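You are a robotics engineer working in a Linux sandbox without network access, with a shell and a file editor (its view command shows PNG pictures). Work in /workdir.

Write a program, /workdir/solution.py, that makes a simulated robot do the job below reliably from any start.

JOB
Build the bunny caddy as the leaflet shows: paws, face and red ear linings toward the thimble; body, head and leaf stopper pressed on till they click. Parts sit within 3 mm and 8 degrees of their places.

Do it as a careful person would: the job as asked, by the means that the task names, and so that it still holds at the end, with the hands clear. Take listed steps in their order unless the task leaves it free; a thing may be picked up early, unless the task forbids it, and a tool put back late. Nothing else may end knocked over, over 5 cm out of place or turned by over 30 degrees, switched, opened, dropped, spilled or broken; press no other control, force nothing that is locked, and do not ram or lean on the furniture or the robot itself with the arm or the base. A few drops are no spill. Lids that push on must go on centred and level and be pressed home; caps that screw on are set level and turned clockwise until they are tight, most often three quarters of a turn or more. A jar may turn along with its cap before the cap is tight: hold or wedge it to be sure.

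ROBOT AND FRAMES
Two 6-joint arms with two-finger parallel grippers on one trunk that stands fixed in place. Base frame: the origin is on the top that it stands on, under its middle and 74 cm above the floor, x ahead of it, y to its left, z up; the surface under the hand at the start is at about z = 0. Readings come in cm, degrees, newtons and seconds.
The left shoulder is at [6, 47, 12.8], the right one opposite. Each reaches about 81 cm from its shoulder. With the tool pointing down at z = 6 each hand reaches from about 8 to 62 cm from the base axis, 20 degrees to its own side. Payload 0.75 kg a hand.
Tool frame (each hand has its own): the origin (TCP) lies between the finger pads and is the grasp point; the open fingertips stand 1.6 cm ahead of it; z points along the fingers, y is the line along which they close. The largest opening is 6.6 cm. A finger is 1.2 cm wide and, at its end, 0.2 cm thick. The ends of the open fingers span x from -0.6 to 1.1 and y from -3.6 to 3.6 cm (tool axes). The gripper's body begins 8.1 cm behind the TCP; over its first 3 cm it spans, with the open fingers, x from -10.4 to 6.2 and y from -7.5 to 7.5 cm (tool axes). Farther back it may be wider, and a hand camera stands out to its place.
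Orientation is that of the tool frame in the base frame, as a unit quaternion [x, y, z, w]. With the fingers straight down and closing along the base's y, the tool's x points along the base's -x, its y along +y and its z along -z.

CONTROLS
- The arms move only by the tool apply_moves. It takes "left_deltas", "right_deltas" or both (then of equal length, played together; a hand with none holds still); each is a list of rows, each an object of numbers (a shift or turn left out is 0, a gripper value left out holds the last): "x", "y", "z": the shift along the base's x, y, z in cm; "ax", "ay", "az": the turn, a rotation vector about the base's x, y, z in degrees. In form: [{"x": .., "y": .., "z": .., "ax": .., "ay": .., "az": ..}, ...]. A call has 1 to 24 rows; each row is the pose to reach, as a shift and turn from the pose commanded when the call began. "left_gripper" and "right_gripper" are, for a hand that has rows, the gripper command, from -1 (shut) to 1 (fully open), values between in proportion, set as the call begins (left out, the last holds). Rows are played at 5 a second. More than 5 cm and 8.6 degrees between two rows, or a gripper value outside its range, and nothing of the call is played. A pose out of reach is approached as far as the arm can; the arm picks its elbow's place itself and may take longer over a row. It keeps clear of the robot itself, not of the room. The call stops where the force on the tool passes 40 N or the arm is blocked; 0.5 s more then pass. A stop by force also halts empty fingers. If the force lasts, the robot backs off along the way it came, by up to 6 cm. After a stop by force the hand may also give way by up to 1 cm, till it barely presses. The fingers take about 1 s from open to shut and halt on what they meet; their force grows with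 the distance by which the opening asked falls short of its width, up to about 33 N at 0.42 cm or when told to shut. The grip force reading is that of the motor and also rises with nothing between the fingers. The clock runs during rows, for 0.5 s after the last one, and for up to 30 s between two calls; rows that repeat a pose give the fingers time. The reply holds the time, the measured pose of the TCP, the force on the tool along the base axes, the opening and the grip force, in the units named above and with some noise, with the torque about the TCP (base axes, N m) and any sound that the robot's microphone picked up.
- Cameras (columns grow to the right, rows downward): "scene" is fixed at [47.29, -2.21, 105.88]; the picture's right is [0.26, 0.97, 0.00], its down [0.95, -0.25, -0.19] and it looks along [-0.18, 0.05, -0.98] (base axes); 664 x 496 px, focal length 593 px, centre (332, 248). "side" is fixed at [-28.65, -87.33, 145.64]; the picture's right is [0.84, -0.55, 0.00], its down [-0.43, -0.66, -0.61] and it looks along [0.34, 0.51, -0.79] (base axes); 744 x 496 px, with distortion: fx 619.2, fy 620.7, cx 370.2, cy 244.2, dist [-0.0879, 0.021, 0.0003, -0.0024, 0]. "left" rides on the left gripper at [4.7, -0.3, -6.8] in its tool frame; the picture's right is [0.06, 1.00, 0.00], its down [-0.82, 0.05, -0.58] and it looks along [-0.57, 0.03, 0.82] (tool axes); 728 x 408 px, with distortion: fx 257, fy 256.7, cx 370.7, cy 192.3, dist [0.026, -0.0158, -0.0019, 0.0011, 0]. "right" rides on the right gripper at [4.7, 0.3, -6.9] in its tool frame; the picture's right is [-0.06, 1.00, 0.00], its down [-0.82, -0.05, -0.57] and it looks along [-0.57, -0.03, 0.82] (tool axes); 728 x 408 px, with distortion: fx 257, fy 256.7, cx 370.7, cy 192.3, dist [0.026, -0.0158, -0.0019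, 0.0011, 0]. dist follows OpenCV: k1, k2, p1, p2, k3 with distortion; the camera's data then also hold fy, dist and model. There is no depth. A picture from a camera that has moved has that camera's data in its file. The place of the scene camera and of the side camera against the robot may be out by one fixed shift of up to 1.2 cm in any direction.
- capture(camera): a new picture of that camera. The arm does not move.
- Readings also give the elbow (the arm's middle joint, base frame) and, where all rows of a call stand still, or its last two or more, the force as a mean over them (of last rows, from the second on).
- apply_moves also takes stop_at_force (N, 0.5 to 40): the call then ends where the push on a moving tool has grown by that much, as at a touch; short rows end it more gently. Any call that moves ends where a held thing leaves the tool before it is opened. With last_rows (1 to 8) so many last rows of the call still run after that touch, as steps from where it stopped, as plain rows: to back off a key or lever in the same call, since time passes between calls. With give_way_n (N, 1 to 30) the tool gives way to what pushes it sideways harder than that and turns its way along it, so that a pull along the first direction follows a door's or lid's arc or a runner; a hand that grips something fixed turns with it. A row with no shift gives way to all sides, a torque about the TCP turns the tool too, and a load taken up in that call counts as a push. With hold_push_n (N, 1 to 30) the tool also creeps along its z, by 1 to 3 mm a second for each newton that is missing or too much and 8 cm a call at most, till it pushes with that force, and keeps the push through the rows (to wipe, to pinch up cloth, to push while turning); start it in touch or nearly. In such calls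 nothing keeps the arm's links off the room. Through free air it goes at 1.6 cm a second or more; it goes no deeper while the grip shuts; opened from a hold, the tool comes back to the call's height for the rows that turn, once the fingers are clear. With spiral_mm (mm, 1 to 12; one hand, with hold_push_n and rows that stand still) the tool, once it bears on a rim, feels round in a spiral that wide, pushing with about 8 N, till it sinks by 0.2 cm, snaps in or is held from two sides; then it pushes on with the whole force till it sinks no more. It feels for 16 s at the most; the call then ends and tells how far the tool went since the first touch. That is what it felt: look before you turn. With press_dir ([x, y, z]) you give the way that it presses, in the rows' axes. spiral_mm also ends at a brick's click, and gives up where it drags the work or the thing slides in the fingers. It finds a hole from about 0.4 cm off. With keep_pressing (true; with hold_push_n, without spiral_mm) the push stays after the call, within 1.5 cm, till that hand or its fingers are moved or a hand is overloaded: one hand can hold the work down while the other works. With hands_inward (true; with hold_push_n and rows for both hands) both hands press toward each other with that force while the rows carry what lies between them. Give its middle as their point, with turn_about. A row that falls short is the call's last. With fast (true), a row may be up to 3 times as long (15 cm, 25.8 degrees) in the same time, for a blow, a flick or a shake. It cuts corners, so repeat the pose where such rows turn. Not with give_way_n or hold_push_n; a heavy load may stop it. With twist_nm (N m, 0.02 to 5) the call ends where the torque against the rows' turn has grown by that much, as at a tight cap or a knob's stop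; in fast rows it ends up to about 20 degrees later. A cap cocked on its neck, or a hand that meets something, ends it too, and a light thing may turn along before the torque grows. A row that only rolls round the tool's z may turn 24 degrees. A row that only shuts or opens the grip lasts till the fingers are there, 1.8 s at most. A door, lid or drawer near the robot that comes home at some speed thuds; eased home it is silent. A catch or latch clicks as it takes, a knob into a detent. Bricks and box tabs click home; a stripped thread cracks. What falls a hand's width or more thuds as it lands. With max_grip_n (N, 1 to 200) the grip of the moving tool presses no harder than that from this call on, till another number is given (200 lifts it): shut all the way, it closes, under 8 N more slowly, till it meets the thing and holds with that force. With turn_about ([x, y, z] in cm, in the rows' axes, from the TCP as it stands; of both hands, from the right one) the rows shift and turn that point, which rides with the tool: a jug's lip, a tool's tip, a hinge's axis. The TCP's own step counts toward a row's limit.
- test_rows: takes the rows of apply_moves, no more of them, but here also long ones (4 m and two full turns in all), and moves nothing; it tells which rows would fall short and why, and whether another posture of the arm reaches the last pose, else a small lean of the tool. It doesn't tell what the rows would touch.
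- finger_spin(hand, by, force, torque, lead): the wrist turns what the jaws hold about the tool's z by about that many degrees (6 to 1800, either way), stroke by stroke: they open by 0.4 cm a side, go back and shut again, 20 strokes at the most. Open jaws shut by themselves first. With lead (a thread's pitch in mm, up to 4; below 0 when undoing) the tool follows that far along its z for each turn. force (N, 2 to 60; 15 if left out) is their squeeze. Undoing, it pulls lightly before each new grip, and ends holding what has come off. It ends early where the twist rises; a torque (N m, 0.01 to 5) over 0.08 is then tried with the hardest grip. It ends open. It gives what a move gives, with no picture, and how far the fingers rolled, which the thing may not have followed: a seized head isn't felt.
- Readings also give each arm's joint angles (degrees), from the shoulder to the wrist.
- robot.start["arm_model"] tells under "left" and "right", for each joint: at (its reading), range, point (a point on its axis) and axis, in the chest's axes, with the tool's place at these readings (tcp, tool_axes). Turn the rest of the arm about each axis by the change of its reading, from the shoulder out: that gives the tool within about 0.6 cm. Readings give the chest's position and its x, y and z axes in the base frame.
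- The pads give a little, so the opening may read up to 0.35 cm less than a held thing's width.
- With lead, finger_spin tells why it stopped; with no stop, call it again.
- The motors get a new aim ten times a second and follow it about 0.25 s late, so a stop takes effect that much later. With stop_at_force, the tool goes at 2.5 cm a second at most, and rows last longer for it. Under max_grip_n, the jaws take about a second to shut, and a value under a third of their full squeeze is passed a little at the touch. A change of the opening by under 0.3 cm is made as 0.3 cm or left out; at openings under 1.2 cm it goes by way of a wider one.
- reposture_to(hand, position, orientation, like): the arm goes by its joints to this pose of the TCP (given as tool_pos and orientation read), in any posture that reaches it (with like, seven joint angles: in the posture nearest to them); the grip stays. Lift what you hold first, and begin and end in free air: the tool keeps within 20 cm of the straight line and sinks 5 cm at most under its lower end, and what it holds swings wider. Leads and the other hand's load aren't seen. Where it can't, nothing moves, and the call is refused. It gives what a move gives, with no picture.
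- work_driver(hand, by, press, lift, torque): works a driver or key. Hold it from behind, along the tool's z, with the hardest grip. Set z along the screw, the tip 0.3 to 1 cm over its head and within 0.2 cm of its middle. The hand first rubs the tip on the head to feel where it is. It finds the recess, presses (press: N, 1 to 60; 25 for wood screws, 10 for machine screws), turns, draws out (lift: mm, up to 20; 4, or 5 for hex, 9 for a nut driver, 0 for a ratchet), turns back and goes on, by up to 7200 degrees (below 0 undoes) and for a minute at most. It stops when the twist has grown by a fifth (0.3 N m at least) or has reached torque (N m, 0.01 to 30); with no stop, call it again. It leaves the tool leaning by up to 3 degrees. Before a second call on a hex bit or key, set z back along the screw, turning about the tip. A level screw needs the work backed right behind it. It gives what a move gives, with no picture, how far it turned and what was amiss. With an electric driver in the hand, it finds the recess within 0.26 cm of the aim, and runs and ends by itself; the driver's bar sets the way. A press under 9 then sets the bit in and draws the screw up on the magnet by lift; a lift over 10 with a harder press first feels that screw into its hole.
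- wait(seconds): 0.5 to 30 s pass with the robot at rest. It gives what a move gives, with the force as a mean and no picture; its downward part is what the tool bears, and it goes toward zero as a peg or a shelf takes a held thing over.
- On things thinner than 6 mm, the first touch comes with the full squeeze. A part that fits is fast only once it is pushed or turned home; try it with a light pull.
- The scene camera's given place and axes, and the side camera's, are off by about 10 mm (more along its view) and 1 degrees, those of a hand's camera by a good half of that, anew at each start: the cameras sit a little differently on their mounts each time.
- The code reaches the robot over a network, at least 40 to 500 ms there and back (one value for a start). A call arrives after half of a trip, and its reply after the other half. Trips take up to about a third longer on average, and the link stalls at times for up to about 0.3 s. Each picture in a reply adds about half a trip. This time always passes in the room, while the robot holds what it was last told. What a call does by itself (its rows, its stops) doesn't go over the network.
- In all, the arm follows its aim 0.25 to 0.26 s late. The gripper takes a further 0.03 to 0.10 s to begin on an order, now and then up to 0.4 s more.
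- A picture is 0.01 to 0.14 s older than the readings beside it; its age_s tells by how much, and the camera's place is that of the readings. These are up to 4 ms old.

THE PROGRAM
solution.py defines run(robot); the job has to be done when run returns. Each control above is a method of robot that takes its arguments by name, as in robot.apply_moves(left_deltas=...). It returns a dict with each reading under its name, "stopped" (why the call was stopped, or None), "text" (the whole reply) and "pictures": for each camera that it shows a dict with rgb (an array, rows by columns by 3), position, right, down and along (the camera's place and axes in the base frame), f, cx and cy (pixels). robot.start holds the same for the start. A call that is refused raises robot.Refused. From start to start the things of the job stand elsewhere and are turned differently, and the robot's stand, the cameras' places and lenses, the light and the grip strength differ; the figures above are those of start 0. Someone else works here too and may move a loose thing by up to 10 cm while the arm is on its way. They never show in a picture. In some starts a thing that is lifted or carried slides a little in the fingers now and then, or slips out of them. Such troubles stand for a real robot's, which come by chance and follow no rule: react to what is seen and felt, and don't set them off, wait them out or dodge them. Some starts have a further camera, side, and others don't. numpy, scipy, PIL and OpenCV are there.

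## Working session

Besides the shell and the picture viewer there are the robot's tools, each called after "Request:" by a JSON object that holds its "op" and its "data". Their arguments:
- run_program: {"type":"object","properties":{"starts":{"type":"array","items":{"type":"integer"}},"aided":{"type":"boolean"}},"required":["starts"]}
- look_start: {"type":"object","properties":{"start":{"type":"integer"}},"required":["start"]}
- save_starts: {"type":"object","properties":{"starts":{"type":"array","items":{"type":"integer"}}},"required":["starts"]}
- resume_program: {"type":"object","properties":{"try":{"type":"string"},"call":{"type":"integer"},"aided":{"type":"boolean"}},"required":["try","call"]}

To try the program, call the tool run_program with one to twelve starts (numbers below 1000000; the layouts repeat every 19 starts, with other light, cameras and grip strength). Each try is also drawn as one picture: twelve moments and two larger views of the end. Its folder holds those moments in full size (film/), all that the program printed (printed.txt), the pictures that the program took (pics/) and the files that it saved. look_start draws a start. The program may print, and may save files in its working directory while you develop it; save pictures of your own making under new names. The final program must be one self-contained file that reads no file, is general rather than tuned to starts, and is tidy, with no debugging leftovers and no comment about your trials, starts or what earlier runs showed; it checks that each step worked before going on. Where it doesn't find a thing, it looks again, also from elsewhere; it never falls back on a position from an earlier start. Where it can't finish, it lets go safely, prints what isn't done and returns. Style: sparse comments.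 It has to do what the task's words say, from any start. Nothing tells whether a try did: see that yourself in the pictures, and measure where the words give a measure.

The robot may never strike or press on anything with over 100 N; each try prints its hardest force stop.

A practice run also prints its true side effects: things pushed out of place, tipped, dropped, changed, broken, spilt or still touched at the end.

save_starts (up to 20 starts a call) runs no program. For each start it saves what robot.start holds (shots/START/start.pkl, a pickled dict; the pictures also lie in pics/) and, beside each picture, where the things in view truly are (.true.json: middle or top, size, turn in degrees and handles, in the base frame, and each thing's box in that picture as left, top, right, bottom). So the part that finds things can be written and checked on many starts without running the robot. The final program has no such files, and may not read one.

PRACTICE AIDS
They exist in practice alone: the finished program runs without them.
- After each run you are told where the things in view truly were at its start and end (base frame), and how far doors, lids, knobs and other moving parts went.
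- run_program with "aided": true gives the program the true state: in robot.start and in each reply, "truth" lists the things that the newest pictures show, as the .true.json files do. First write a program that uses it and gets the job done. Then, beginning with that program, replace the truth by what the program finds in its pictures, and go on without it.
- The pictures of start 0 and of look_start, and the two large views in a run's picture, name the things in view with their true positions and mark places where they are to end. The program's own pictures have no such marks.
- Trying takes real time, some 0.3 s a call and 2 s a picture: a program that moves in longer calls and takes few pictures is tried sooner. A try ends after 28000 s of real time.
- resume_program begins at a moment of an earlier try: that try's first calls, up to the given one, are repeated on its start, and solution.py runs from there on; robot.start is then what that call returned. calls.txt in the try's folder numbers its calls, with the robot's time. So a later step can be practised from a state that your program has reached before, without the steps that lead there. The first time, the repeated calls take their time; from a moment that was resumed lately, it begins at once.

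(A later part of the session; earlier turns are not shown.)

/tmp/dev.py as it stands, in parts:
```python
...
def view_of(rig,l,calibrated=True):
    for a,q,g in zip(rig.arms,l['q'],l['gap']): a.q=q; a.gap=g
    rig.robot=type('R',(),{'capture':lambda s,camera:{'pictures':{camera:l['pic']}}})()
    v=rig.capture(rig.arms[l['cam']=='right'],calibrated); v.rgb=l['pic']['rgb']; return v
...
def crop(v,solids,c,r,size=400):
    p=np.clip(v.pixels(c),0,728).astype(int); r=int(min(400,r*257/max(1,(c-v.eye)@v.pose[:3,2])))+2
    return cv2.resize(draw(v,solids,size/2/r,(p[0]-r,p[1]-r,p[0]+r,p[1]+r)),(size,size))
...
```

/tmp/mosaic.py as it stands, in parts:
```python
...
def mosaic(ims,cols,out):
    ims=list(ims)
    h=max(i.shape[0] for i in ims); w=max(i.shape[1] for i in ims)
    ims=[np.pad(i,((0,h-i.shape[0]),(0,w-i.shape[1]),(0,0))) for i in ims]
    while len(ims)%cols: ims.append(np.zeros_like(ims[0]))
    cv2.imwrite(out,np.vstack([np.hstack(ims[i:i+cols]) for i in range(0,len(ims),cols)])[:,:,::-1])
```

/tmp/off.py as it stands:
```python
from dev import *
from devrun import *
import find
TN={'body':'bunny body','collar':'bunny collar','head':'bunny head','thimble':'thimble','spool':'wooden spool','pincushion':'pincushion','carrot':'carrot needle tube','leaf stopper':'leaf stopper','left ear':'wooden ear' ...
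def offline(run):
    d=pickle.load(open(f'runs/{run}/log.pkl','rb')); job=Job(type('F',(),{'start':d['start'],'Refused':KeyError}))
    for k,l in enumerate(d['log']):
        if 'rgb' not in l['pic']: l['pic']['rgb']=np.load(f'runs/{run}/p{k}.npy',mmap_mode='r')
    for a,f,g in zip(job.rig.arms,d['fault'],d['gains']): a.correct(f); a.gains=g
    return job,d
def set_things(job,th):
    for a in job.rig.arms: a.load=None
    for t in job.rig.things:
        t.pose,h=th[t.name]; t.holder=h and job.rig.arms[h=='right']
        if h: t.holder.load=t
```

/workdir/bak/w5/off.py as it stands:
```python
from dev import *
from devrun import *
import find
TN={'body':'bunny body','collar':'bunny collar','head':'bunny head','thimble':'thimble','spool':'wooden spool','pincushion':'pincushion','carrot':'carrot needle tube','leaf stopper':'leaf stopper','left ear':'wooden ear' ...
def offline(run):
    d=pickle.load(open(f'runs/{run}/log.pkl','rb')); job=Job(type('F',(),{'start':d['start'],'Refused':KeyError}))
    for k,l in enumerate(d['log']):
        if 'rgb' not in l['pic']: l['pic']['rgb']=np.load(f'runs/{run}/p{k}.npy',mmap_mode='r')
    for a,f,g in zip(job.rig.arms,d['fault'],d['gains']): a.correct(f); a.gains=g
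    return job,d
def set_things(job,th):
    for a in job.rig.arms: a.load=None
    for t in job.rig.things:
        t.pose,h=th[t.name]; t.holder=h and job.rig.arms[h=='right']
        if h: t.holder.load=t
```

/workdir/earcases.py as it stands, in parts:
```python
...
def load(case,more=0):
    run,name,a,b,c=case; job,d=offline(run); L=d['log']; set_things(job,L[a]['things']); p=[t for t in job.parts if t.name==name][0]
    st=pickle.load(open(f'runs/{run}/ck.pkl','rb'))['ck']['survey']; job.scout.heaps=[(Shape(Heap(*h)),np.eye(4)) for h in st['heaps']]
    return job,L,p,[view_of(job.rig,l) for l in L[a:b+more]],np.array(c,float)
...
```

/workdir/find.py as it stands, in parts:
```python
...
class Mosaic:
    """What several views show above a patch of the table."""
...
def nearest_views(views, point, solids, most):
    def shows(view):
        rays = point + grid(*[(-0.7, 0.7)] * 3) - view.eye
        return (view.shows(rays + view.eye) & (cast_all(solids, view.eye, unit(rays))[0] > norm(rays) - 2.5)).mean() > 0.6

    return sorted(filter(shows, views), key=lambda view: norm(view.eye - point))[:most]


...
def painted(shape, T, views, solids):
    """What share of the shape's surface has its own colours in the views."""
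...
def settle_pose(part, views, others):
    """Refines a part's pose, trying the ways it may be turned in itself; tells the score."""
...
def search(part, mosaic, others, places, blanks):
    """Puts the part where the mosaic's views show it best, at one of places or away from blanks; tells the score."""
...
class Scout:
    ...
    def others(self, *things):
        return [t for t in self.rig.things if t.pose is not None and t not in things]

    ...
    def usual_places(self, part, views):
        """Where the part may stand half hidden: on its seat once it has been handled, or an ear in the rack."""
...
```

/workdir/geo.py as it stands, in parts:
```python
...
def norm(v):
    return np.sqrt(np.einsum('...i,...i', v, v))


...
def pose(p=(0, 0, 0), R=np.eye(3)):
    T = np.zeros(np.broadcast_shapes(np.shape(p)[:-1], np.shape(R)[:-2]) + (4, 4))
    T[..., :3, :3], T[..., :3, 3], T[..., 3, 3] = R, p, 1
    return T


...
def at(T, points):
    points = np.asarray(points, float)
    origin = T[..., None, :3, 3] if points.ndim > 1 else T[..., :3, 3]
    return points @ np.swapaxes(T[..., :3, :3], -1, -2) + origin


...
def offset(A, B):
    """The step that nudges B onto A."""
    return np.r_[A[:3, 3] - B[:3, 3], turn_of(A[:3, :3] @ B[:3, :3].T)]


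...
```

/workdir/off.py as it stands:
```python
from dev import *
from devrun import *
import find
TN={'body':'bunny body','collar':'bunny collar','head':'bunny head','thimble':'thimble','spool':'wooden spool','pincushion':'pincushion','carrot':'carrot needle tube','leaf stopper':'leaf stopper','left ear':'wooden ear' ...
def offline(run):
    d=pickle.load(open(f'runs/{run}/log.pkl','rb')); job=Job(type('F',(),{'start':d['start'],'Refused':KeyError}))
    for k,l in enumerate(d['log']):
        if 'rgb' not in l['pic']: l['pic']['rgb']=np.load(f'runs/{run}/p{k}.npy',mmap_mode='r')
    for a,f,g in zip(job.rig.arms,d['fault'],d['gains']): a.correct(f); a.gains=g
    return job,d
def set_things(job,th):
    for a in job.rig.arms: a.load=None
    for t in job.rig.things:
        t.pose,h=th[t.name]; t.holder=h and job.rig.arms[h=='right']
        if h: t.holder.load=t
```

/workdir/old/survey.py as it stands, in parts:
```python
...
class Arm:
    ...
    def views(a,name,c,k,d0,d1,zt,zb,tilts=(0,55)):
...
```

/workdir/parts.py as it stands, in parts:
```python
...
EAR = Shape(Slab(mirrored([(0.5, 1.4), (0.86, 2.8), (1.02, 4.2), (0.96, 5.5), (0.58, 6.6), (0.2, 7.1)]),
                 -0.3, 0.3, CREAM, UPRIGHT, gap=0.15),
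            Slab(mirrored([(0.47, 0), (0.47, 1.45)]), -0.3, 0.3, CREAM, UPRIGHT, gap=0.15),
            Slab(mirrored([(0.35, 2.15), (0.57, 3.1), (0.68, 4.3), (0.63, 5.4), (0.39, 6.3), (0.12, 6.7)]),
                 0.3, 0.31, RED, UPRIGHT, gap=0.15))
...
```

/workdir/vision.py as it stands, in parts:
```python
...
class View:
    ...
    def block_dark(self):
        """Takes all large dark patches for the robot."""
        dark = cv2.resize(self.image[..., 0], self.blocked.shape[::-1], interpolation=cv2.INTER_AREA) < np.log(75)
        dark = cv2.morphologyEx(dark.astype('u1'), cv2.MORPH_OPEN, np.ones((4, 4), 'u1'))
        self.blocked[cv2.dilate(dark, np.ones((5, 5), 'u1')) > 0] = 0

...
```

```bash
cd /workdir && cat > t46.py <<'E'
# ears at the rack in the survey
from off import *
ims=[]
for run,k in eval(sys.argv[1]):
    job,d=offline(run); L=d['log']; sc=job.scout; set_things(job,L[k]['things']); views=[view_of(job.rig,l) for l in L[:k] if l['fault'][0].any()]
    st=pickle.load(open(f'runs/{run}/ck.pkl','rb'))['ck']['survey']['things']
    p=job.parts[4]; p.pose=job.parts[3].pose=None; print(run,'board',offset(sc.boards[0].pose,st['bunny board'][0]),len(views))
    for place in sc.usual_places(p,views):
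        p.pose=place; o=sc.others(p); vs=nearest_views(views,at(place,p.shape.middle),[(t.shape,t.pose) for t in o],4)
        s=settle_pose(p,vs,o); print('  ',place[:3,3],round(s,2),offset(p.pose,place),[round(norm(v.eye-place[:3,3])) for v in vs],round(painted(EAR,p.pose,vs,[]),2))
        for v in (vs*4)[:4]: ims.append(crop(v,[(EAR,p.pose)],at(place,p.shape.middle),7,300))
mosaic(ims,4,'view/a.png')
E
OMP_NUM_THREADS=1 python t46.py "[('027_start58',38),('027_start65',30)]"
```

```text
027_start58 board [0. 0. 0. 0. 0. 0.] 33
   [36.81 37.92  0.8 ] 0.3 [ 0.07 -0.12 -0.5   0.01  0.02 -2.67] [33, 41, 43, 44] 0.37
   [37.53 30.95  0.8 ] 0.38 [ 0.02 -0.1  -0.02 -0.   -0.02 -3.38] [38, 38, 38, 47] 0.42
027_start65 board [0. 0. 0. 0. 0. 0.] 28
   [34.67 39.05  0.8 ] 0.43 [ 0.02 -0.13  0.25 -0.   -0.01 -1.82] [35, 38, 47, 48] 0.53
   [34.68 32.05  0.8 ] 0.53 [ 0.   -0.05  0.22  0.01 -0.02 -0.6 ] [34, 35, 37, 40] 0.7
```

View /workdir/view/a.png

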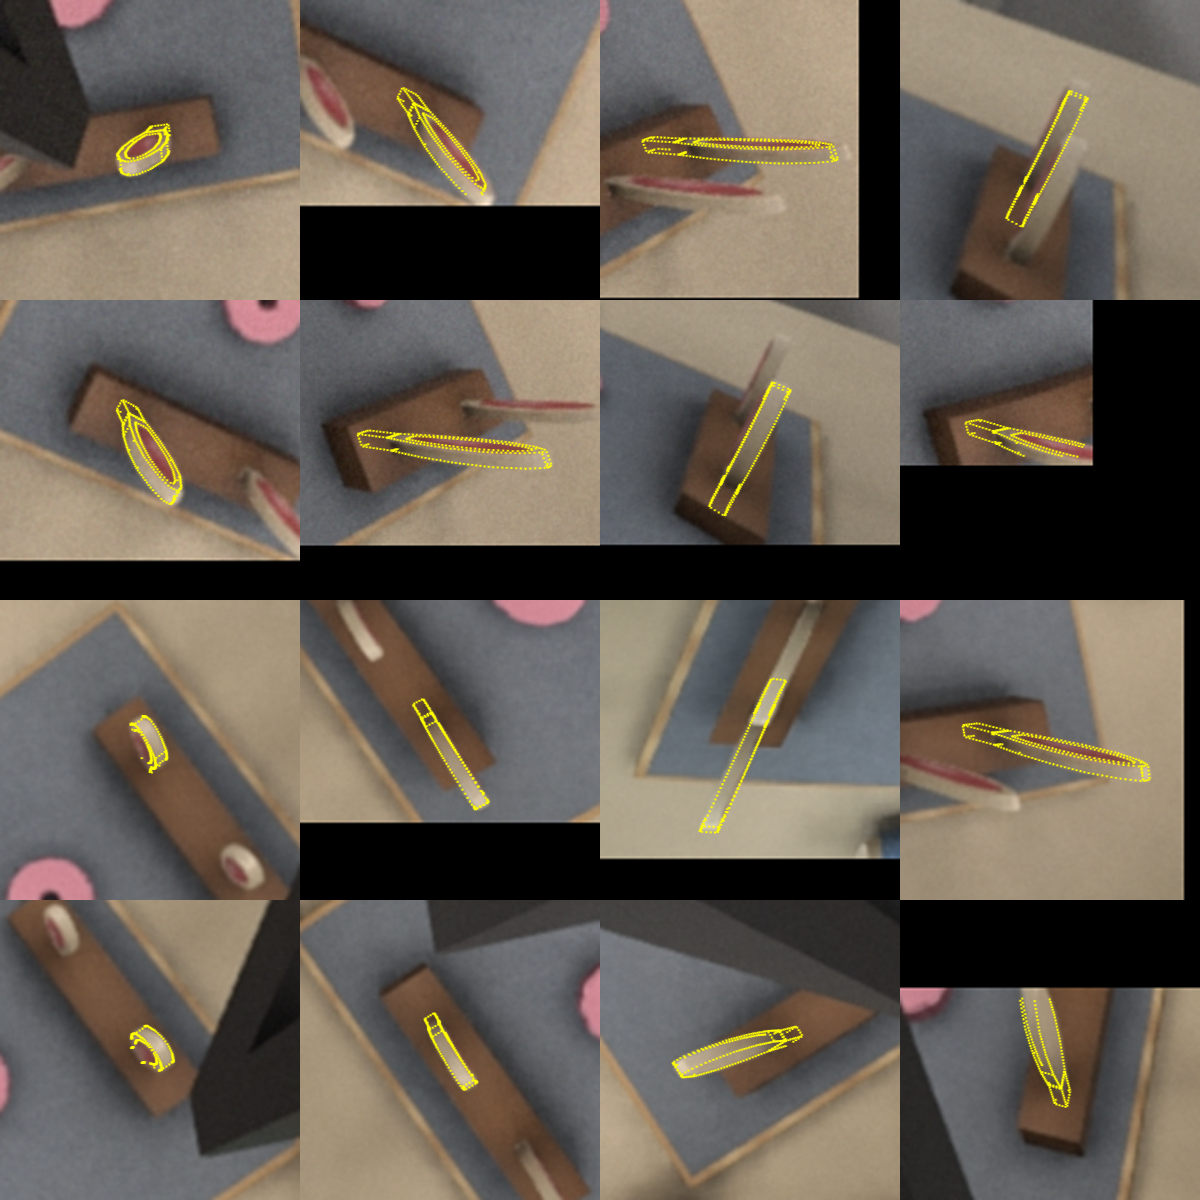

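```bash
cd /workdir && cat > t47.py <<'E'
from off import *
for run,k,k0 in eval(sys.argv[1]):
    job,d=offline(run); L=d['log']; sc=job.scout; set_things(job,L[k]['things']); views=[view_of(job.rig,l) for l in L[k0:k]]
    print(run,[(t.name,at(t.pose,t.shape.middle).round(1)) for t in job.parts[3:5] if t.pose is not None],[round(float(l['fault'][0].any())) for l in L[:k]])
    p=job.parts[4]; p.pose=None
    for place in sc.usual_places(p,views):
        p.pose=place; o=sc.others(p); vs=nearest_views(views,at(place,p.shape.middle),[(t.shape,t.pose) for t in o],4)
        s=settle_pose(p,vs,o); print('  ',place[:3,3],round(s,2),offset(p.pose,place),[(views.index(v)+k0,round(norm(v.eye-place[:3,3]))) for v in vs],round(painted(EAR,p.pose,vs,[]),2))
E
OMP_NUM_THREADS=1 python t47.py "[('027_start58',42,10),('027_start65',30,1),('027_start65',50,1)]"; grep -E "close look|calib|survey" runs/027_start65/dev.txt | head; cat calib.py | tail -62
```

```text
027_start58 [('right ear', array([36.8, 37.9,  4.3])), ('left ear', array([ 17.3, -46.8,   0.9]))] [0, 0, 1, 1, 1, 1, 1, 1, 1, 0, 0, 0, 1, 1, 1, 1, 1, 1, 1, 1, 1, 1, 1, 1, 1, 1, 1, 1, 1, 1, 1, 1, 1, 1, 1, 1, 1, 1, 1, 1, 1, 1]
   [36.81 37.92  0.8 ] 0.35 [-0.01 -0.01 -0.06  0.02 -0.03 -0.76] [(38, 18), (39, 19), (25, 33), (24, 41)] 0.49
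   [37.53 30.95  0.8 ] 0.49 [-0.01 -0.01 -0.04  0.    0.02  0.23] [(39, 20), (38, 20), (24, 38), (15, 38)] 0.63
027_start65 [('right ear', array([34.7, 32. ,  4.6])), ('left ear', array([ 53.4, -11.6,   2.1]))] [0, 0, 1, 1, 1, 1, 1, 1, 1, 1, 1, 1, 1, 1, 1, 1, 1, 1, 1, 1, 1, 1, 1, 1, 1, 1, 1, 1, 1, 1]
   [34.67 39.05  0.8 ] 0.43 [ 0.02 -0.13  0.25 -0.   -0.01 -1.69] [(15, 35), (14, 38), (9, 47), (2, 48)] 0.52
   [34.68 32.05  0.8 ] 0.53 [ 0.   -0.05  0.23  0.01 -0.02 -0.58] [(15, 34), (14, 35), (17, 37), (20, 40)] 0.7
027_start65 [('right ear', array([34.7, 32. ,  4.6])), ('left ear', array([14.8, 40.9,  0.8]))] [0, 0, 1, 1, 1, 1, 1, 1, 1, 1, 1, 1, 1, 1, 1, 1, 1, 1, 1, 1, 1, 1, 1, 1, 1, 1, 1, 1, 1, 1, 1, 1, 1, 1, 1, 1, 1, 1, 1, 1, 1, 1, 1, 1, 1, 1, 1, 1, 1, 1]
   [34.67 39.05  0.8 ] 0.39 [ 0.02 -0.07 -0.03  0.    0.01 -1.4 ] [(36, 34), (38, 34), (15, 35), (14, 38)] 0.45
   [34.68 32.05  0.8 ] 0.39 [ 0.01 -0.08 -0.05  0.01  0.01 -1.55] [(38, 33), (36, 33), (15, 34), (14, 35)] 0.44
  43 p14  calibration [2.9 1.9 3.4 1.2 1.7 3.4 1.6 1.  1.1 0.5 1.5 1.9 1.6 2.6]
  82 p30    close look thimble [ 35.  -31.1   1.9] 2
  90 p32    close look left ear [ 53.4 -11.6   2.1] 2
  96 p34    close look left ear [ 19.5 -31.8   1.5] 2
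 102 p36    close look left ear [ 15.9 -45.6   0.9] 2
 142 p52    close look left ear [14.8 40.9  0.8] 2
 148 p54    close look left ear [14.2 40.8  0.6] 2
 155 p56    close look left ear [16.4 43.   1.6] 2
 195 p71  [survey] t 793 cpu 173
                misfit.append(norm(r))
            step = np.linalg.solve(H, g)
            for arm, change in zip(arms, np.split(step[:-3], 2)):
                arm.correct(arm.fault + change)
            self.base = nudged(self.base, np.r_[step[-3:-1], 0, 0, 0, step[-1]])
        self.information, self.misfit = H, np.array(misfit)

    def find_base(self, arm):
        for target in ((30, 0, 0), (30, 12, 0), (30, -12, 0), (20, 0, 0), (40, 0, 0)):
            q = self.rig.viewpoints(arm, target, (30, 36), (55, 85), off_axis=(50, 56))
            if self.rig.go_to_one(arm, q[np.argsort(effort(arm, q))]):
                view = self.rig.capture(arm, calibrated=False)
                T, score = max((sight_base(view, guess) for guess in spot_base(view)), key=lambda found: found[1],
                               default=(None, 0))
                if score > 0.35:
                    self.base = pose(T[:3, 3] * [1, 1, 0], rz(azimuth(T[:3, 0])))
                    self.sightings.append((arm, view.q, inv(view.pose) @ T))
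                    return
        raise Trouble('the caddy base was not found')

    def add_view(self, arm):
        """Takes the view of the base that tells the most for the least travel."""
        outline = at(self.base, [(*p, DECK) for p in rounded(23, 15, 3, 3)] + [(0, 0, DECK)])
        q = self.rig.viewpoints(arm, at(self.base, [0, 0, DECK]), (17, 30), (40, 88))
        q = q[in_sight(arm, q, outline)[0].mean(1) > 0.75][:120]
        spread = np.linalg.inv(self.information)
        gain = np.array([np.linalg.slogdet(np.eye(6) + J @ spread @ J.T)[1] for J in (self.rows(arm, a) for a in q)])
        if not self.rig.go_to_one(arm, q[np.argsort(0.4 * effort(arm, q) - gain)]):
            return
        view = self.rig.capture(arm, calibrated=False)
        T, score = sight_base(view, self.base)
        if score > 0.35:
            self.sightings.append((arm, view.q, inv(view.pose) @ T))
            self.views.append((arm, view))
            self.solve()

    def good(self, arm):
        return sum(a is arm and misfit < 5 for (a, _, _), misfit in zip(self.sightings, self.misfit))

    def run(self):
        """Tells whether the views agree; the arms take turns, so that it shows if the base is moved meanwhile."""
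        left, right = self.rig.arms
        self.find_base(left)
        for arm, enough in ((left, 5), (right, 7), (left, 7)):
            for _ in range(enough - self.good(arm) + 3):
                if self.good(arm) < enough:
                    self.add_view(arm)
            self.rig.park(arm)
            if self.good(arm) < enough:
                return False
        for arm, view in self.views:
            view.pose = view.reckoned = arm.tool(view.q) @ arm.mount
        return self.good(right) >= 6


def calibrate(rig):
    """Calibrates the arms; tells the base's pose and the views of it."""
    for _ in range(5):
        calibration = Calibration(rig)
        if calibration.run():
            return calibration.base, [view for _, view in calibration.views]
    raise Trouble('the views of the base do not agree')
```

```bash
cd /workdir && grep -n "def view_of" -A12 dev.py; cat > t47.py <<'E'
from off import *
import find
for run,k,k0,kc in eval(sys.argv[1]):
    job,d=offline(run); L=d['log']; sc=job.scout; set_things(job,L[k]['things']); views=[view_of(job.rig,l) for l in L[k0:k]]
    for v in views[:kc-k0]: v.block_dark()
    p=job.parts[4]; p.pose=None
    for place in sc.usual_places(p,views):
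        p.pose=place; o=sc.others(p); vs=nearest_views(views,at(place,p.shape.middle),[(t.shape,t.pose) for t in o],4)
        s=settle_pose(p,vs,o); print('  ',place[:3,3],round(s,2),offset(p.pose,place),[(views.index(v)+k0,round(norm(v.eye-place[:3,3]))) for v in vs],round(painted(EAR,p.pose,vs,[]),2))
    p.pose=None; print(search(p,Mosaic(views,[(sc.leaflet.shape,sc.leaflet.pose)]),sc.others(p),sc.usual_places(p,views),[]),p.pose[:3,3])
E
OMP_NUM_THREADS=1 python t47.py "[('027_start58',40,10,23),('027_start65',30,1,14)]"
```

```text
11:def view_of(rig,l,calibrated=True):
12-    for a,q,g in zip(rig.arms,l['q'],l['gap']): a.q=q; a.gap=g
13-    rig.robot=type('R',(),{'capture':lambda s,camera:{'pictures':{camera:l['pic']}}})()
14-    v=rig.capture(rig.arms[l['cam']=='right'],calibrated); v.rgb=l['pic']['rgb']; return v
15-def draw(v,solids,scale=1,box=None,mask=False,rot=True):
16-    im=v.rgb.copy()
17-    if mask: im[...,2]=np.where(cv2.resize(v.blocked,im.shape[1::-1],interpolation=0)<900,160,im[...,2])
18-    x0,y0,x1,y1=box if box is not None else (0,0,im.shape[1],im.shape[0])
19-    im=np.pad(im,((900,900),(900,900),(0,0)))[y0+900:y1+900,x0+900:x1+900]
20-    im=cv2.resize(im,None,fx=scale,fy=scale,interpolation=cv2.INTER_CUBIC)
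21-    for k,(sh,T) in enumerate(solids):
22-        for p in (Edges(v,sh,T,solids[:k]+solids[k+1:]).pixels-[x0,y0]+0.5)*scale-0.5: cv2.circle(im,tuple(int(round(a*16)) for a in p),8,(255,255,0),-1,cv2.LINE_AA,4)
23-    return im[::-1,::-1] if rot else im
   [36.81 37.92  0.8 ] 0.35 [-0.01 -0.01 -0.06  0.02 -0.03 -0.76] [(38, 18), (39, 19), (25, 33), (24, 41)] 0.49
   [37.53 30.95  0.8 ] 0.49 [-0.01 -0.01 -0.05 -0.    0.01  0.8 ] [(39, 20), (38, 20), (24, 38), (16, 48)] 0.55
0.6924677249204481 [37.52 30.94  0.76]
   [34.67 39.05  0.8 ] 0.43 [ 0.02 -0.13  0.25 -0.   -0.01 -1.69] [(15, 35), (14, 38), (9, 47), (2, 48)] 0.52
   [34.68 32.05  0.8 ] 0.53 [ 0.   -0.05  0.23  0.01 -0.02 -0.58] [(15, 34), (14, 35), (17, 37), (20, 40)] 0.7
0.6266787612186149 [34.68 38.92  1.05]
```

```bash
cd /workdir && wc -l geo.py kin.py parts.py vision.py arm.py rig.py calib.py find.py grip.py job.py main.py && cat job.py
```

```text
   396 geo.py
    52 kin.py
   139 parts.py
   229 vision.py
   146 arm.py
   334 rig.py
   130 calib.py
   545 find.py
   134 grip.py
   436 job.py
    13 main.py
  2554 total
from grip import *


# ---------------------------------------------------------------- the job

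SEEN, EMPTY = 0.3, 0.2
MOUTH = grid((-1.2, 1.2), (-1.2, 1.2), (-1, 0, 0.6))


def play_of(part):
    """How far the part may be from its known pose; the pads leave it little play across their faces."""
    if part.holder is None:
        return np.array([0.5, 0.5, 0.5, 8, 8, 8])
    tilt = 1 if part.holder.gap < 0.8 else 5 if part.shape in (HEAD, EAR) else 2.5
    return np.array([0.4, 0.06, 0.4, tilt, 8, tilt])


class Job:
    def __init__(self, robot):
        self.rig = Rig(robot)
        self.scout = Scout(self.rig)
        self.base, self.parts = self.scout.base, self.scout.parts
        self.done = []
        self.mishaps = (Trouble, robot.Refused, ValueError, IndexError)

    # Looking

    def confirm(self, part, views):
        """Refines the part's pose in fresh views; forgets it if the last of them doesn't show it there."""
        before, others = part.pose, self.scout.others(part)
        score = recognise(part, views, others)
        T = part.pose if part.faced else spun_like(part.pose, before)
        last = Fit({part: LOOSE / 100}, views[-1:], others, (3, 2)).score[part]
        part.pose = T
        if score < 0.22 or last < 0.12 or self.afloat(part) > 0.8:
            part.pose = before
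            self.scout.forget(part)
            raise Trouble(f'the {part.name} is not where it was')

    def follow_base(self, before, apart=()):
        for part in self.done:
            if part not in apart:
                part.pose = self.base.pose @ inv(before) @ part.pose

    def measure(self, part, views):
        """Fits the part, the base and what the part goes on together; tells the part's score."""
        give = {part: play_of(part), self.base: FLAT * [0.5, 0.5, 1, 1, 1, 0.5]}
        if part.on is not self.base:
            give[part.on] = np.array([0.3, 0.3, 0.05, 1.5, 1.5, 3])
        before = {thing: thing.pose for thing in give}
        fit = Fit(give, views, self.scout.others(*give), (10, 7, 5, 3, 2, 2), (0.08, 0.25))
        if fit.score[self.base] < 0.25 and fit.count[self.base] > 40:
            for thing in give:
                thing.pose = before[thing]
            self.scout.find_base()
            self.follow_base(before[self.base])
            return None
        self.follow_base(before[self.base], give)
        if fit.score[part] < SEEN:
            part.pose = before[part]
        elif not part.faced:
            part.pose = spun_like(part.pose, before[part])
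        return fit.score[part]

    def side_views(self, arm, part, probes):
        views = []
        for spans in (((11, 20), (12, 55)), ((11, 28), (8, 80))):
            while len(views) < 2:
                view = self.rig.watch(arm, probes, [view.eye for view in views], (part, part.on), *spans)
                if view is None:
                    break
                views.append(view)
        return views

    def regard(self, part, views):
        """Finds how the part sits in the fingers; with several views, also after it slid far. Tells if it is seen."""
        held, tool, others = part.pose, part.holder.tool(), self.scout.others(part)

        def refined(T):
            part.pose = T
            return Fit({part: play_of(part)}, views, others, (10, 7, 5, 3, 2), STILL).score[part], part.pose

        found = [(SEEN, held), refined(held)]
        if len(views) > 1:
            steps = np.arange(-1.8, 1.9, 0.3)
            poses = tool @ pose(PAD_X * X_AXIS + 0.5 * UP, ry(np.arange(-54, 55, 9))) @ shifted(held, -PAD_X * X_AXIS - 0.5 * UP)
            solids = [(thing.shape, thing.pose) for thing in others]
            shifts = grid(steps, [0], steps) @ tool[:3, :3].T
            found.append(refined(inv(tool) @ best_match(part.shape, poses, shifts, views, solids)))
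        score, T = max(found, key=lambda pair: pair[0])
        part.pose = T if part.faced else spun_like(T, held)
        return score > SEEN

    def check_grip(self, part):
        rig, arm = self.rig, part.holder
        rig.relax(arm)
        own = rig.capture(arm)
        if not self.regard(part, [own]):
            probes = at(part.placed(rig.tools()), part.shape.probes)
            self.regard(part, self.side_views(rig.other(arm), part, probes) + [own])
            rig.park(rig.other(arm))

    def check_front(self, part, views):
        """Tells if the held part's front is where it is thought to be; if not, turns its pose to suit."""
        rig, turn = self.rig, 0
        T, solids = part.placed(rig.tools()), rig.solids((part,))
        if part.shape is BODY:
            turn = body_spin(T, views, solids)
        elif part.shape is HEAD:
            for side in (0, 180, 0):
                if abs(face_votes(part, views, solids)) < 2:
                    probes = at(T, part.blob - 2.7 * rz(side + np.arange(-60, 61, 30))[:, :, 1])
                    view = rig.watch(rig.other(part.holder), probes, (), (), (11, 26), (8, 50))
                    views = views + [view] * (view is not None)
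            turn = 180 * (face_votes(part, views, solids) < 0)
        if abs(turn) > 20:
            part.pose = part.pose @ pose(R=rz(turn))
        return abs(turn) <= 20

    def inspect(self, part, views):
        """Measures how the part sits; takes a closer look before it finds fault."""
        rig = self.rig
        part.pose = seat_guess(part, views, self.scout.others(part))
        if (self.measure(part, views) or 0) > SEEN and part.in_place():
            return
        views = []
        for arm in rig.arms:
            rig.park(rig.other(arm))
            views += self.side_views(arm, part, at(part.goal, part.shape.probes))
        part.pose = seat_guess(part, views, self.scout.others(part))
        if (self.measure(part, views) or 0) < SEEN:
            self.scout.forget(part)

    # Handling

    def afloat(self, part):
        """How far the part seems to be above what it rests on; below zero, how deep in it."""
        points = at(part.pose, part.shape.cloud)
        return min(points[:, 2].min(), gaps(self.rig.solids((part,)), points, 0).min())

    def socketed(self, part):
        return part.engaged() or (self.afloat(part) < -0.4 and angle(part.pose[:3, 2], UP) < 25)

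    def grounded(self, part):
        """The part's pose, raised out of whatever it seems to sink into."""
        return part.pose if self.socketed(part) else shifted(part.pose, UP * np.clip(-self.afloat(part), 0, 0.4))

    def opening(self, arm, tool, width, most, part):
        """The widest opening, up to most beyond width, that keeps the fingers clear."""
        choices = np.minimum(width + np.linspace(most, TIGHT, 4), WIDEST)
        clear = self.rig.clearance(arm, np.tile(arm.joints(tool), (4, 1)), choices, (part,), alone=True)
        return choices[(clear >= min(0.4, clear[-1] - 0.05)).argmax()]

    def stand_off(self, arm, tool):
        """Joints that hold the hand back from tool, as far as it takes to be well clear of things."""
        q = arm.joints(tool @ pose(-UP * (STANDOFF + np.arange(5.0))[:, None]))
        usable = (np.abs(q - q[0]).max(1) < 25) & (arm.chain.room(q) > 2)
        return q[np.where(usable, np.minimum(self.rig.clearance(arm, q), 1.5), -99).argmax()]

    def pick(self, grips, move):
        """Takes the part up; tells False if it lies too differently from what the move was planned for."""
        rig, part, arm = self.rig, grips.part, move.arm
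        rig.park(rig.other(arm))
        grip, width = inv(self.grounded(part)) @ move.pick, grips.width[move.kind]
        view = rig.watch(arm, at(part.pose, part.shape.probes), [at(move.pick, arm.mount[:3, 3] - UP * STANDOFF)], (part,))
        gap = self.opening(arm, move.pick, width, 1.9, part)
        rig.narrow(arm, min(gap, arm.gap))
        rig.travel(arm, self.stand_off(arm, move.pick))
        rig.relax(arm, gap, rows=3)
        views, grips.views = grips.views[-4:] + [view] * (view is not None) + [rig.capture(arm)], []
        self.confirm(part, views)
        tool = self.grounded(part) @ grip
        change = offset(tool, move.pick)
        if norm(change[:3]) > 0.7 or norm(change[3:]) > 8:
            grips.views = views
            return False
        grips.tried.append(tool)
        try:
            for back, tolerance in ((2.6, ROUGH), (0.6, SNUG), (0, SNUG)):
                rig.servo(arm, tool @ pose(-UP * back), tolerance, rounds=3)
                if norm(at(tool, -UP * back) - arm.tool()[:3, 3]) > 0.6:
                    raise Trouble(f'the hand did not get to the {part.name}')
            if part.shape is EAR and width > 1 and not self.socketed(part):
                rig.sink(arm, tool, UP, np.zeros(3), 0.3, -0.55, 2)
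        except Trouble:
            arm.anchor(rig.slide(arm, tool @ pose(-UP * STANDOFF)))
            raise
        rig.relax(arm, 0, rows=4)
        self.feel(arm, part, width)
        rise = part.goal[:3, 2] * (part.depth + 1.5) if part.engaged() else UP * LIFT
        move.rests = [part.pose] * (not self.socketed(part))
        move.rests[:0] = [move.place @ inv(grip)] * (not move.seating)
        held, contact = inv(arm.tool()) @ part.pose, UP * grips.height[move.kind]
        R = held[:3, :3]
        if part.shape is not HEAD:
            R = swing(R @ grip[:3, 1], Y_AXIS) @ R
        part.pose, part.last = pose(at(held, contact) * [1, 0, 1] - R @ contact, R), None
        part.holder, arm.load = arm, part
        arm.anchor(rig.slide(arm, shifted(arm.tool(), rise)))
        self.feel(arm, part, width)
        return True

    def feel(self, arm, part, width):
        """Makes sure that what the fingers hold is as wide as the part."""
        if not max(width - 0.6, EMPTY) < arm.gap < width + 0.35:
            self.let_go(arm, part)
            self.scout.forget(part)
            raise Trouble(f'the fingers do not hold the {part.name}')

    def let_go(self, arm, part):
        """Opens the hand and draws it back."""
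        rig = self.rig
        part.pose, part.holder, arm.load = part.placed(rig.tools()), None, None
        rig.relax(arm, rows=2)
        rig.relax(arm, self.opening(arm, arm.tool(), arm.gap + 0.2, 1.4, part), rows=3)
        arm.anchor(rig.slide(arm, arm.tool() @ pose(-UP * STANDOFF)))

    @staticmethod
    def over(part, goal, like, rise=0):
        """The tool pose, near like, that holds the part at goal moved by rise."""
        return shifted(goal if part.faced else spun_like(goal, like @ part.pose), rise) @ inv(part.pose)

    def put_down(self, grips, choices):
        """Sets the held part down at the first of these poses that the grip allows, else on any bare place."""
        rig, part, arm = self.rig, grips.part, grips.part.holder
        as_held = [rz(a) @ part.placed(rig.tools())[:3, :3] for a in range(0, 360, 45)]
        spots = list(self.scout.spots(part))
        anywhere = (part.resting(spot, R) for turns in (stable(part), as_held) for spot in spots for R in turns)
        blocked = []
        for rest in chain(choices, anywhere):
            (score,), (like,) = grips.held().rate(arm, shifted(rest, 0.3 * UP))
            if score == -np.inf or any(norm(rest[:3, 3] - place) < 6 for place in blocked):
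                continue
            rig.park(rig.other(arm))
            rig.travel(arm, arm.joints(self.over(part, rest, like, UP * LIFT)))
            self.check_grip(part)
            rig.servo(arm, self.over(part, rest, like, UP * 1.9), ROUGH, rounds=1)
            if rig.sink(arm, self.over(part, rest, like), UP, np.zeros(3), 0.2, -0.35, 4) < 0.7:
                return self.let_go(arm, part)
            blocked.append(rest[:3, 3])
            arm.anchor(rig.slide(arm, shifted(arm.tool(), UP * LIFT)))
        raise Trouble(f'there is no place to put the {part.name} down')

    def insert(self, grips, like):
        """Sets the held part on its seat; tells whether it went in."""
        rig, part = self.rig, grips.part
        arm, near, enough = part.holder, False, part.depth * (0.35 if part.shape is EAR else 0.65)

        def above(height):
            return self.over(part, part.goal, like, part.goal[:3, 2] * height)

        for _ in range(6):
            if not near:
                rig.park(rig.other(arm))
                rig.travel(arm, arm.joints(above(part.depth + LIFT)))
                self.check_grip(part)
            if rig.clearance(arm, arm.joints(above(0)), without=(part,), alone=True) < -0.15:
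                (score,), (like,) = grips.held().rate(arm, part.goal, seating=True)
                if score == -np.inf:
                    return False
                near = False
                continue
            rig.servo(arm, above(part.depth + 1.1), ROUGH, rounds=2)
            rig.relax(arm)
            probes = np.vstack([at(part.placed(rig.tools()), part.shape.probes), at(part.goal, MOUTH + UP * part.depth)])
            views = self.side_views(rig.other(arm), part, probes) + [rig.capture(arm)]
            aimed, score = above(0), self.measure(part, views)
            near = score is not None
            if near and score < SEEN and not self.regard(part, views):
                return False
            change = offset(above(0), aimed)
            if not near or score < SEEN or norm(change[:3]) > 0.9 or norm(change[3:]) > 7:
                continue
            if not self.check_front(part, views):
                return False
            rig.heard.clear()
            grips.tried.append(above(0))
            if rig.sink(arm, above(0), part.goal[:3, 2], part.pose[:3, 3], part.depth, -0.35, 6) < enough:
                self.let_go(arm, part)
                part.clicked, part.presses = part.clicks and rig.clicked(), 0
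                self.inspect(part, [rig.capture(arm) for arm in rig.arms])
                return True
        return False

    def touch(self, part, point, stroke=0):
        """Sets shut fingertips down on that point of the part, with room for the stroke; tells the arm and its tip."""
        rig = self.rig
        toward, tilt, roll = grid(np.arange(0, 360, 15), np.arange(0, 51, 5), (0, 180)).T
        tip = np.c_[PAD_X + 0.4 * np.cos(np.radians(roll)) * np.minimum(tilt / 10, 1), 0 * tilt, 1.6 + 0 * tilt]
        tools = pose(point, leaning(toward, tilt, roll)) @ pose(-tip)
        scores = []
        for arm in rig.arms:
            q = arm.joints(np.stack([shifted(tools, step) for step in (-0.3 * UP, stroke - 0.3 * UP, LIFT * UP)]))
            clear = rig.clearance(arm, q[:2], 0, (part,), alone=True).min(0)
            scores.append(np.minimum(arm.chain.room(q).min(0), 20) - tilt / 2 + 15 * np.minimum(clear, 1) - 99 * (clear < 0.05))
        side, best = np.unravel_index(np.argmax(scores + rig.random.uniform(0, 1, np.shape(scores))), np.shape(scores))
        if scores[side][best] < -50:
            raise Trouble(f'there is no way to get at the {part.name}')
        arm, tool = rig.arms[side], tools[best]
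        rig.park(rig.other(arm))
        rig.narrow(arm, 0)
        rig.travel(arm, arm.joints(shifted(tool, UP * LIFT)))
        rig.servo(arm, shifted(tool, UP * 1.1), ROUGH, tip[best], 2)
        rig.heard.clear()
        rig.sink(arm, tool, UP, tip[best], 0.15, -0.7, 3)
        return arm, tip[best]

    def press(self, part):
        """Presses on the part's top till it clicks."""
        rig = self.rig
        arm, tip = self.touch(part, at(part.pose, UP * part.shape.high[2]))
        if not rig.clicked():
            rig.push(arm, tip)
        rig.relax(arm, rows=2)
        arm.anchor(rig.slide(arm, shifted(arm.tool(), UP * (LIFT + 0.3))))
        part.clicked, part.presses = rig.clicked(), part.presses + 1
        self.inspect(part, [rig.capture(arm) for arm in rig.arms])

    def drag(self, part):
        """Draws a part that leaves no room for the fingers away from what stands round it, by its top."""
        rig = self.rig
        points, middle = at(part.pose, part.shape.cloud), at(part.pose, part.shape.middle)
        ring = grid(*[np.arange(-6.5, 7)] * 2, [0])
        higher = heights(rig.solids((part,)) + rig.fixtures, (middle + ring)[:, :2]) > points[:, 2].min() + 0.6
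        stroke = 3 * unit(0.01 * ([27, 0, middle[2]] - middle) - higher @ (ring / norm(ring)[:, None] ** 2))
        arm, tip = self.touch(part, points[(points[:, 2] - 0.4 * norm((points - middle)[:, :2])).argmax()], stroke)
        rig.slide(arm, shifted(arm.tool(), stroke), arm.strain(-UP * 8, at(arm.tool(), tip)))
        arm.anchor(rig.slide(arm, shifted(arm.tool(), UP * LIFT)))

    # The steps

    def choose(self, grips):
        """Plans the next carry. An ear that lies face down may go into its slot backwards, to be turned from there."""
        part = grips.part
        for part.backwards in (False, True)[:1 + (part.shape is EAR and part.pose[2, 1] > 0.5)]:
            move = plan(grips, self.grounded(part), self.scout.spots(part))
            if move is not None:
                return move
        try:
            if part.last is not None and not self.socketed(part):
                self.drag(part)
        finally:
            self.scout.forget(part)
        raise Trouble(f'no grip was found for the {part.name}')

    def advance(self, grips):
        """Does the next thing that the part needs; tells whether it needs nothing more."""
        part = grips.part
        part.backwards = False
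        if part.holder:
            self.put_down(grips, [])
        elif part.pose is None:
            self.scout.find(part)
        elif part.clicked and part.engaged():
            return True
        elif not part.in_place():
            move = self.choose(grips)
            if self.pick(grips, move) and not (move.seating and self.insert(grips, move.place)):
                self.put_down(grips, move.rests)
                grips.detours += not move.seating
        elif part.clicks and part.presses < 4:
            self.press(part)
        else:
            return True
        return False

    def recover(self):
        """Takes stock after a mishap: the arms stop pressing, and what has left a hand counts as lost."""
        for arm in self.rig.arms:
            self.rig.relax(arm, rows=5)
            if arm.load and arm.gap < EMPTY:
                self.scout.forget(arm.load)

    def mount(self, part):
        grips, reasons = Grips(self.rig, part), ['it would not go home']
        for _ in range(30):
            try:
                if self.advance(grips):
                    return self.done.append(part)
            except self.mishaps as mishap:
                reasons.append(str(mishap))
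                self.recover()
                if reasons.count(reasons[-1]) > (1 if 'not found' in reasons[-1] else 4):
                    break
        raise Trouble(f'gave up on the {part.name}: {reasons[-1]}')

    def review(self):
        """Looks the whole caddy over and takes back what no longer sits in its place."""
        rig, views = self.rig, []
        probes = np.vstack([at(part.goal, part.shape.probes[:2]) for part in self.parts])
        for arm in rig.arms:
            rig.park(rig.other(arm))
            for _ in range(2):
                view = rig.watch(arm, probes, [view.eye for view in views], self.parts, (20, 30), (25, 65))
                views += [view] * (view is not None)
        for part in self.parts:
            if part.on.pose is not None:
                self.inspect(part, views)
            if part.on.pose is None or part.pose is None or not part.in_place():
                self.done.remove(part)

    def survey(self):
        for _ in range(2):
            with suppress(*self.mishaps):
                return self.scout.survey()
            self.recover()
        self.scout.survey()

    def build(self):
        for _ in range(3):
            for part in self.parts:
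                if part not in self.done:
                    self.mount(part)
            self.review()
            if len(self.done) == len(self.parts):
                return

    def lower(self, arm):
        """Lowers what the hand holds straight down till it touches something, and lets go."""
        height = at(arm.load.placed(self.rig.tools()), arm.load.shape.cloud)[:, 2].min()
        self.rig.sink(arm, shifted(arm.tool(), -UP * height), UP, np.zeros(3), 0.2, -0.35, 4)
        self.let_go(arm, arm.load)

    def withdraw(self):
        for arm in self.rig.arms:
            for attempt in range(4):
                try:
                    self.recover()
                    if arm.load and attempt < 2:
                        self.put_down(Grips(self.rig, arm.load), [])
                    elif arm.load:
                        self.lower(arm)
                    self.rig.park(arm)
                    break
                except self.mishaps as mishap:
                    print('While withdrawing:', mishap)
```

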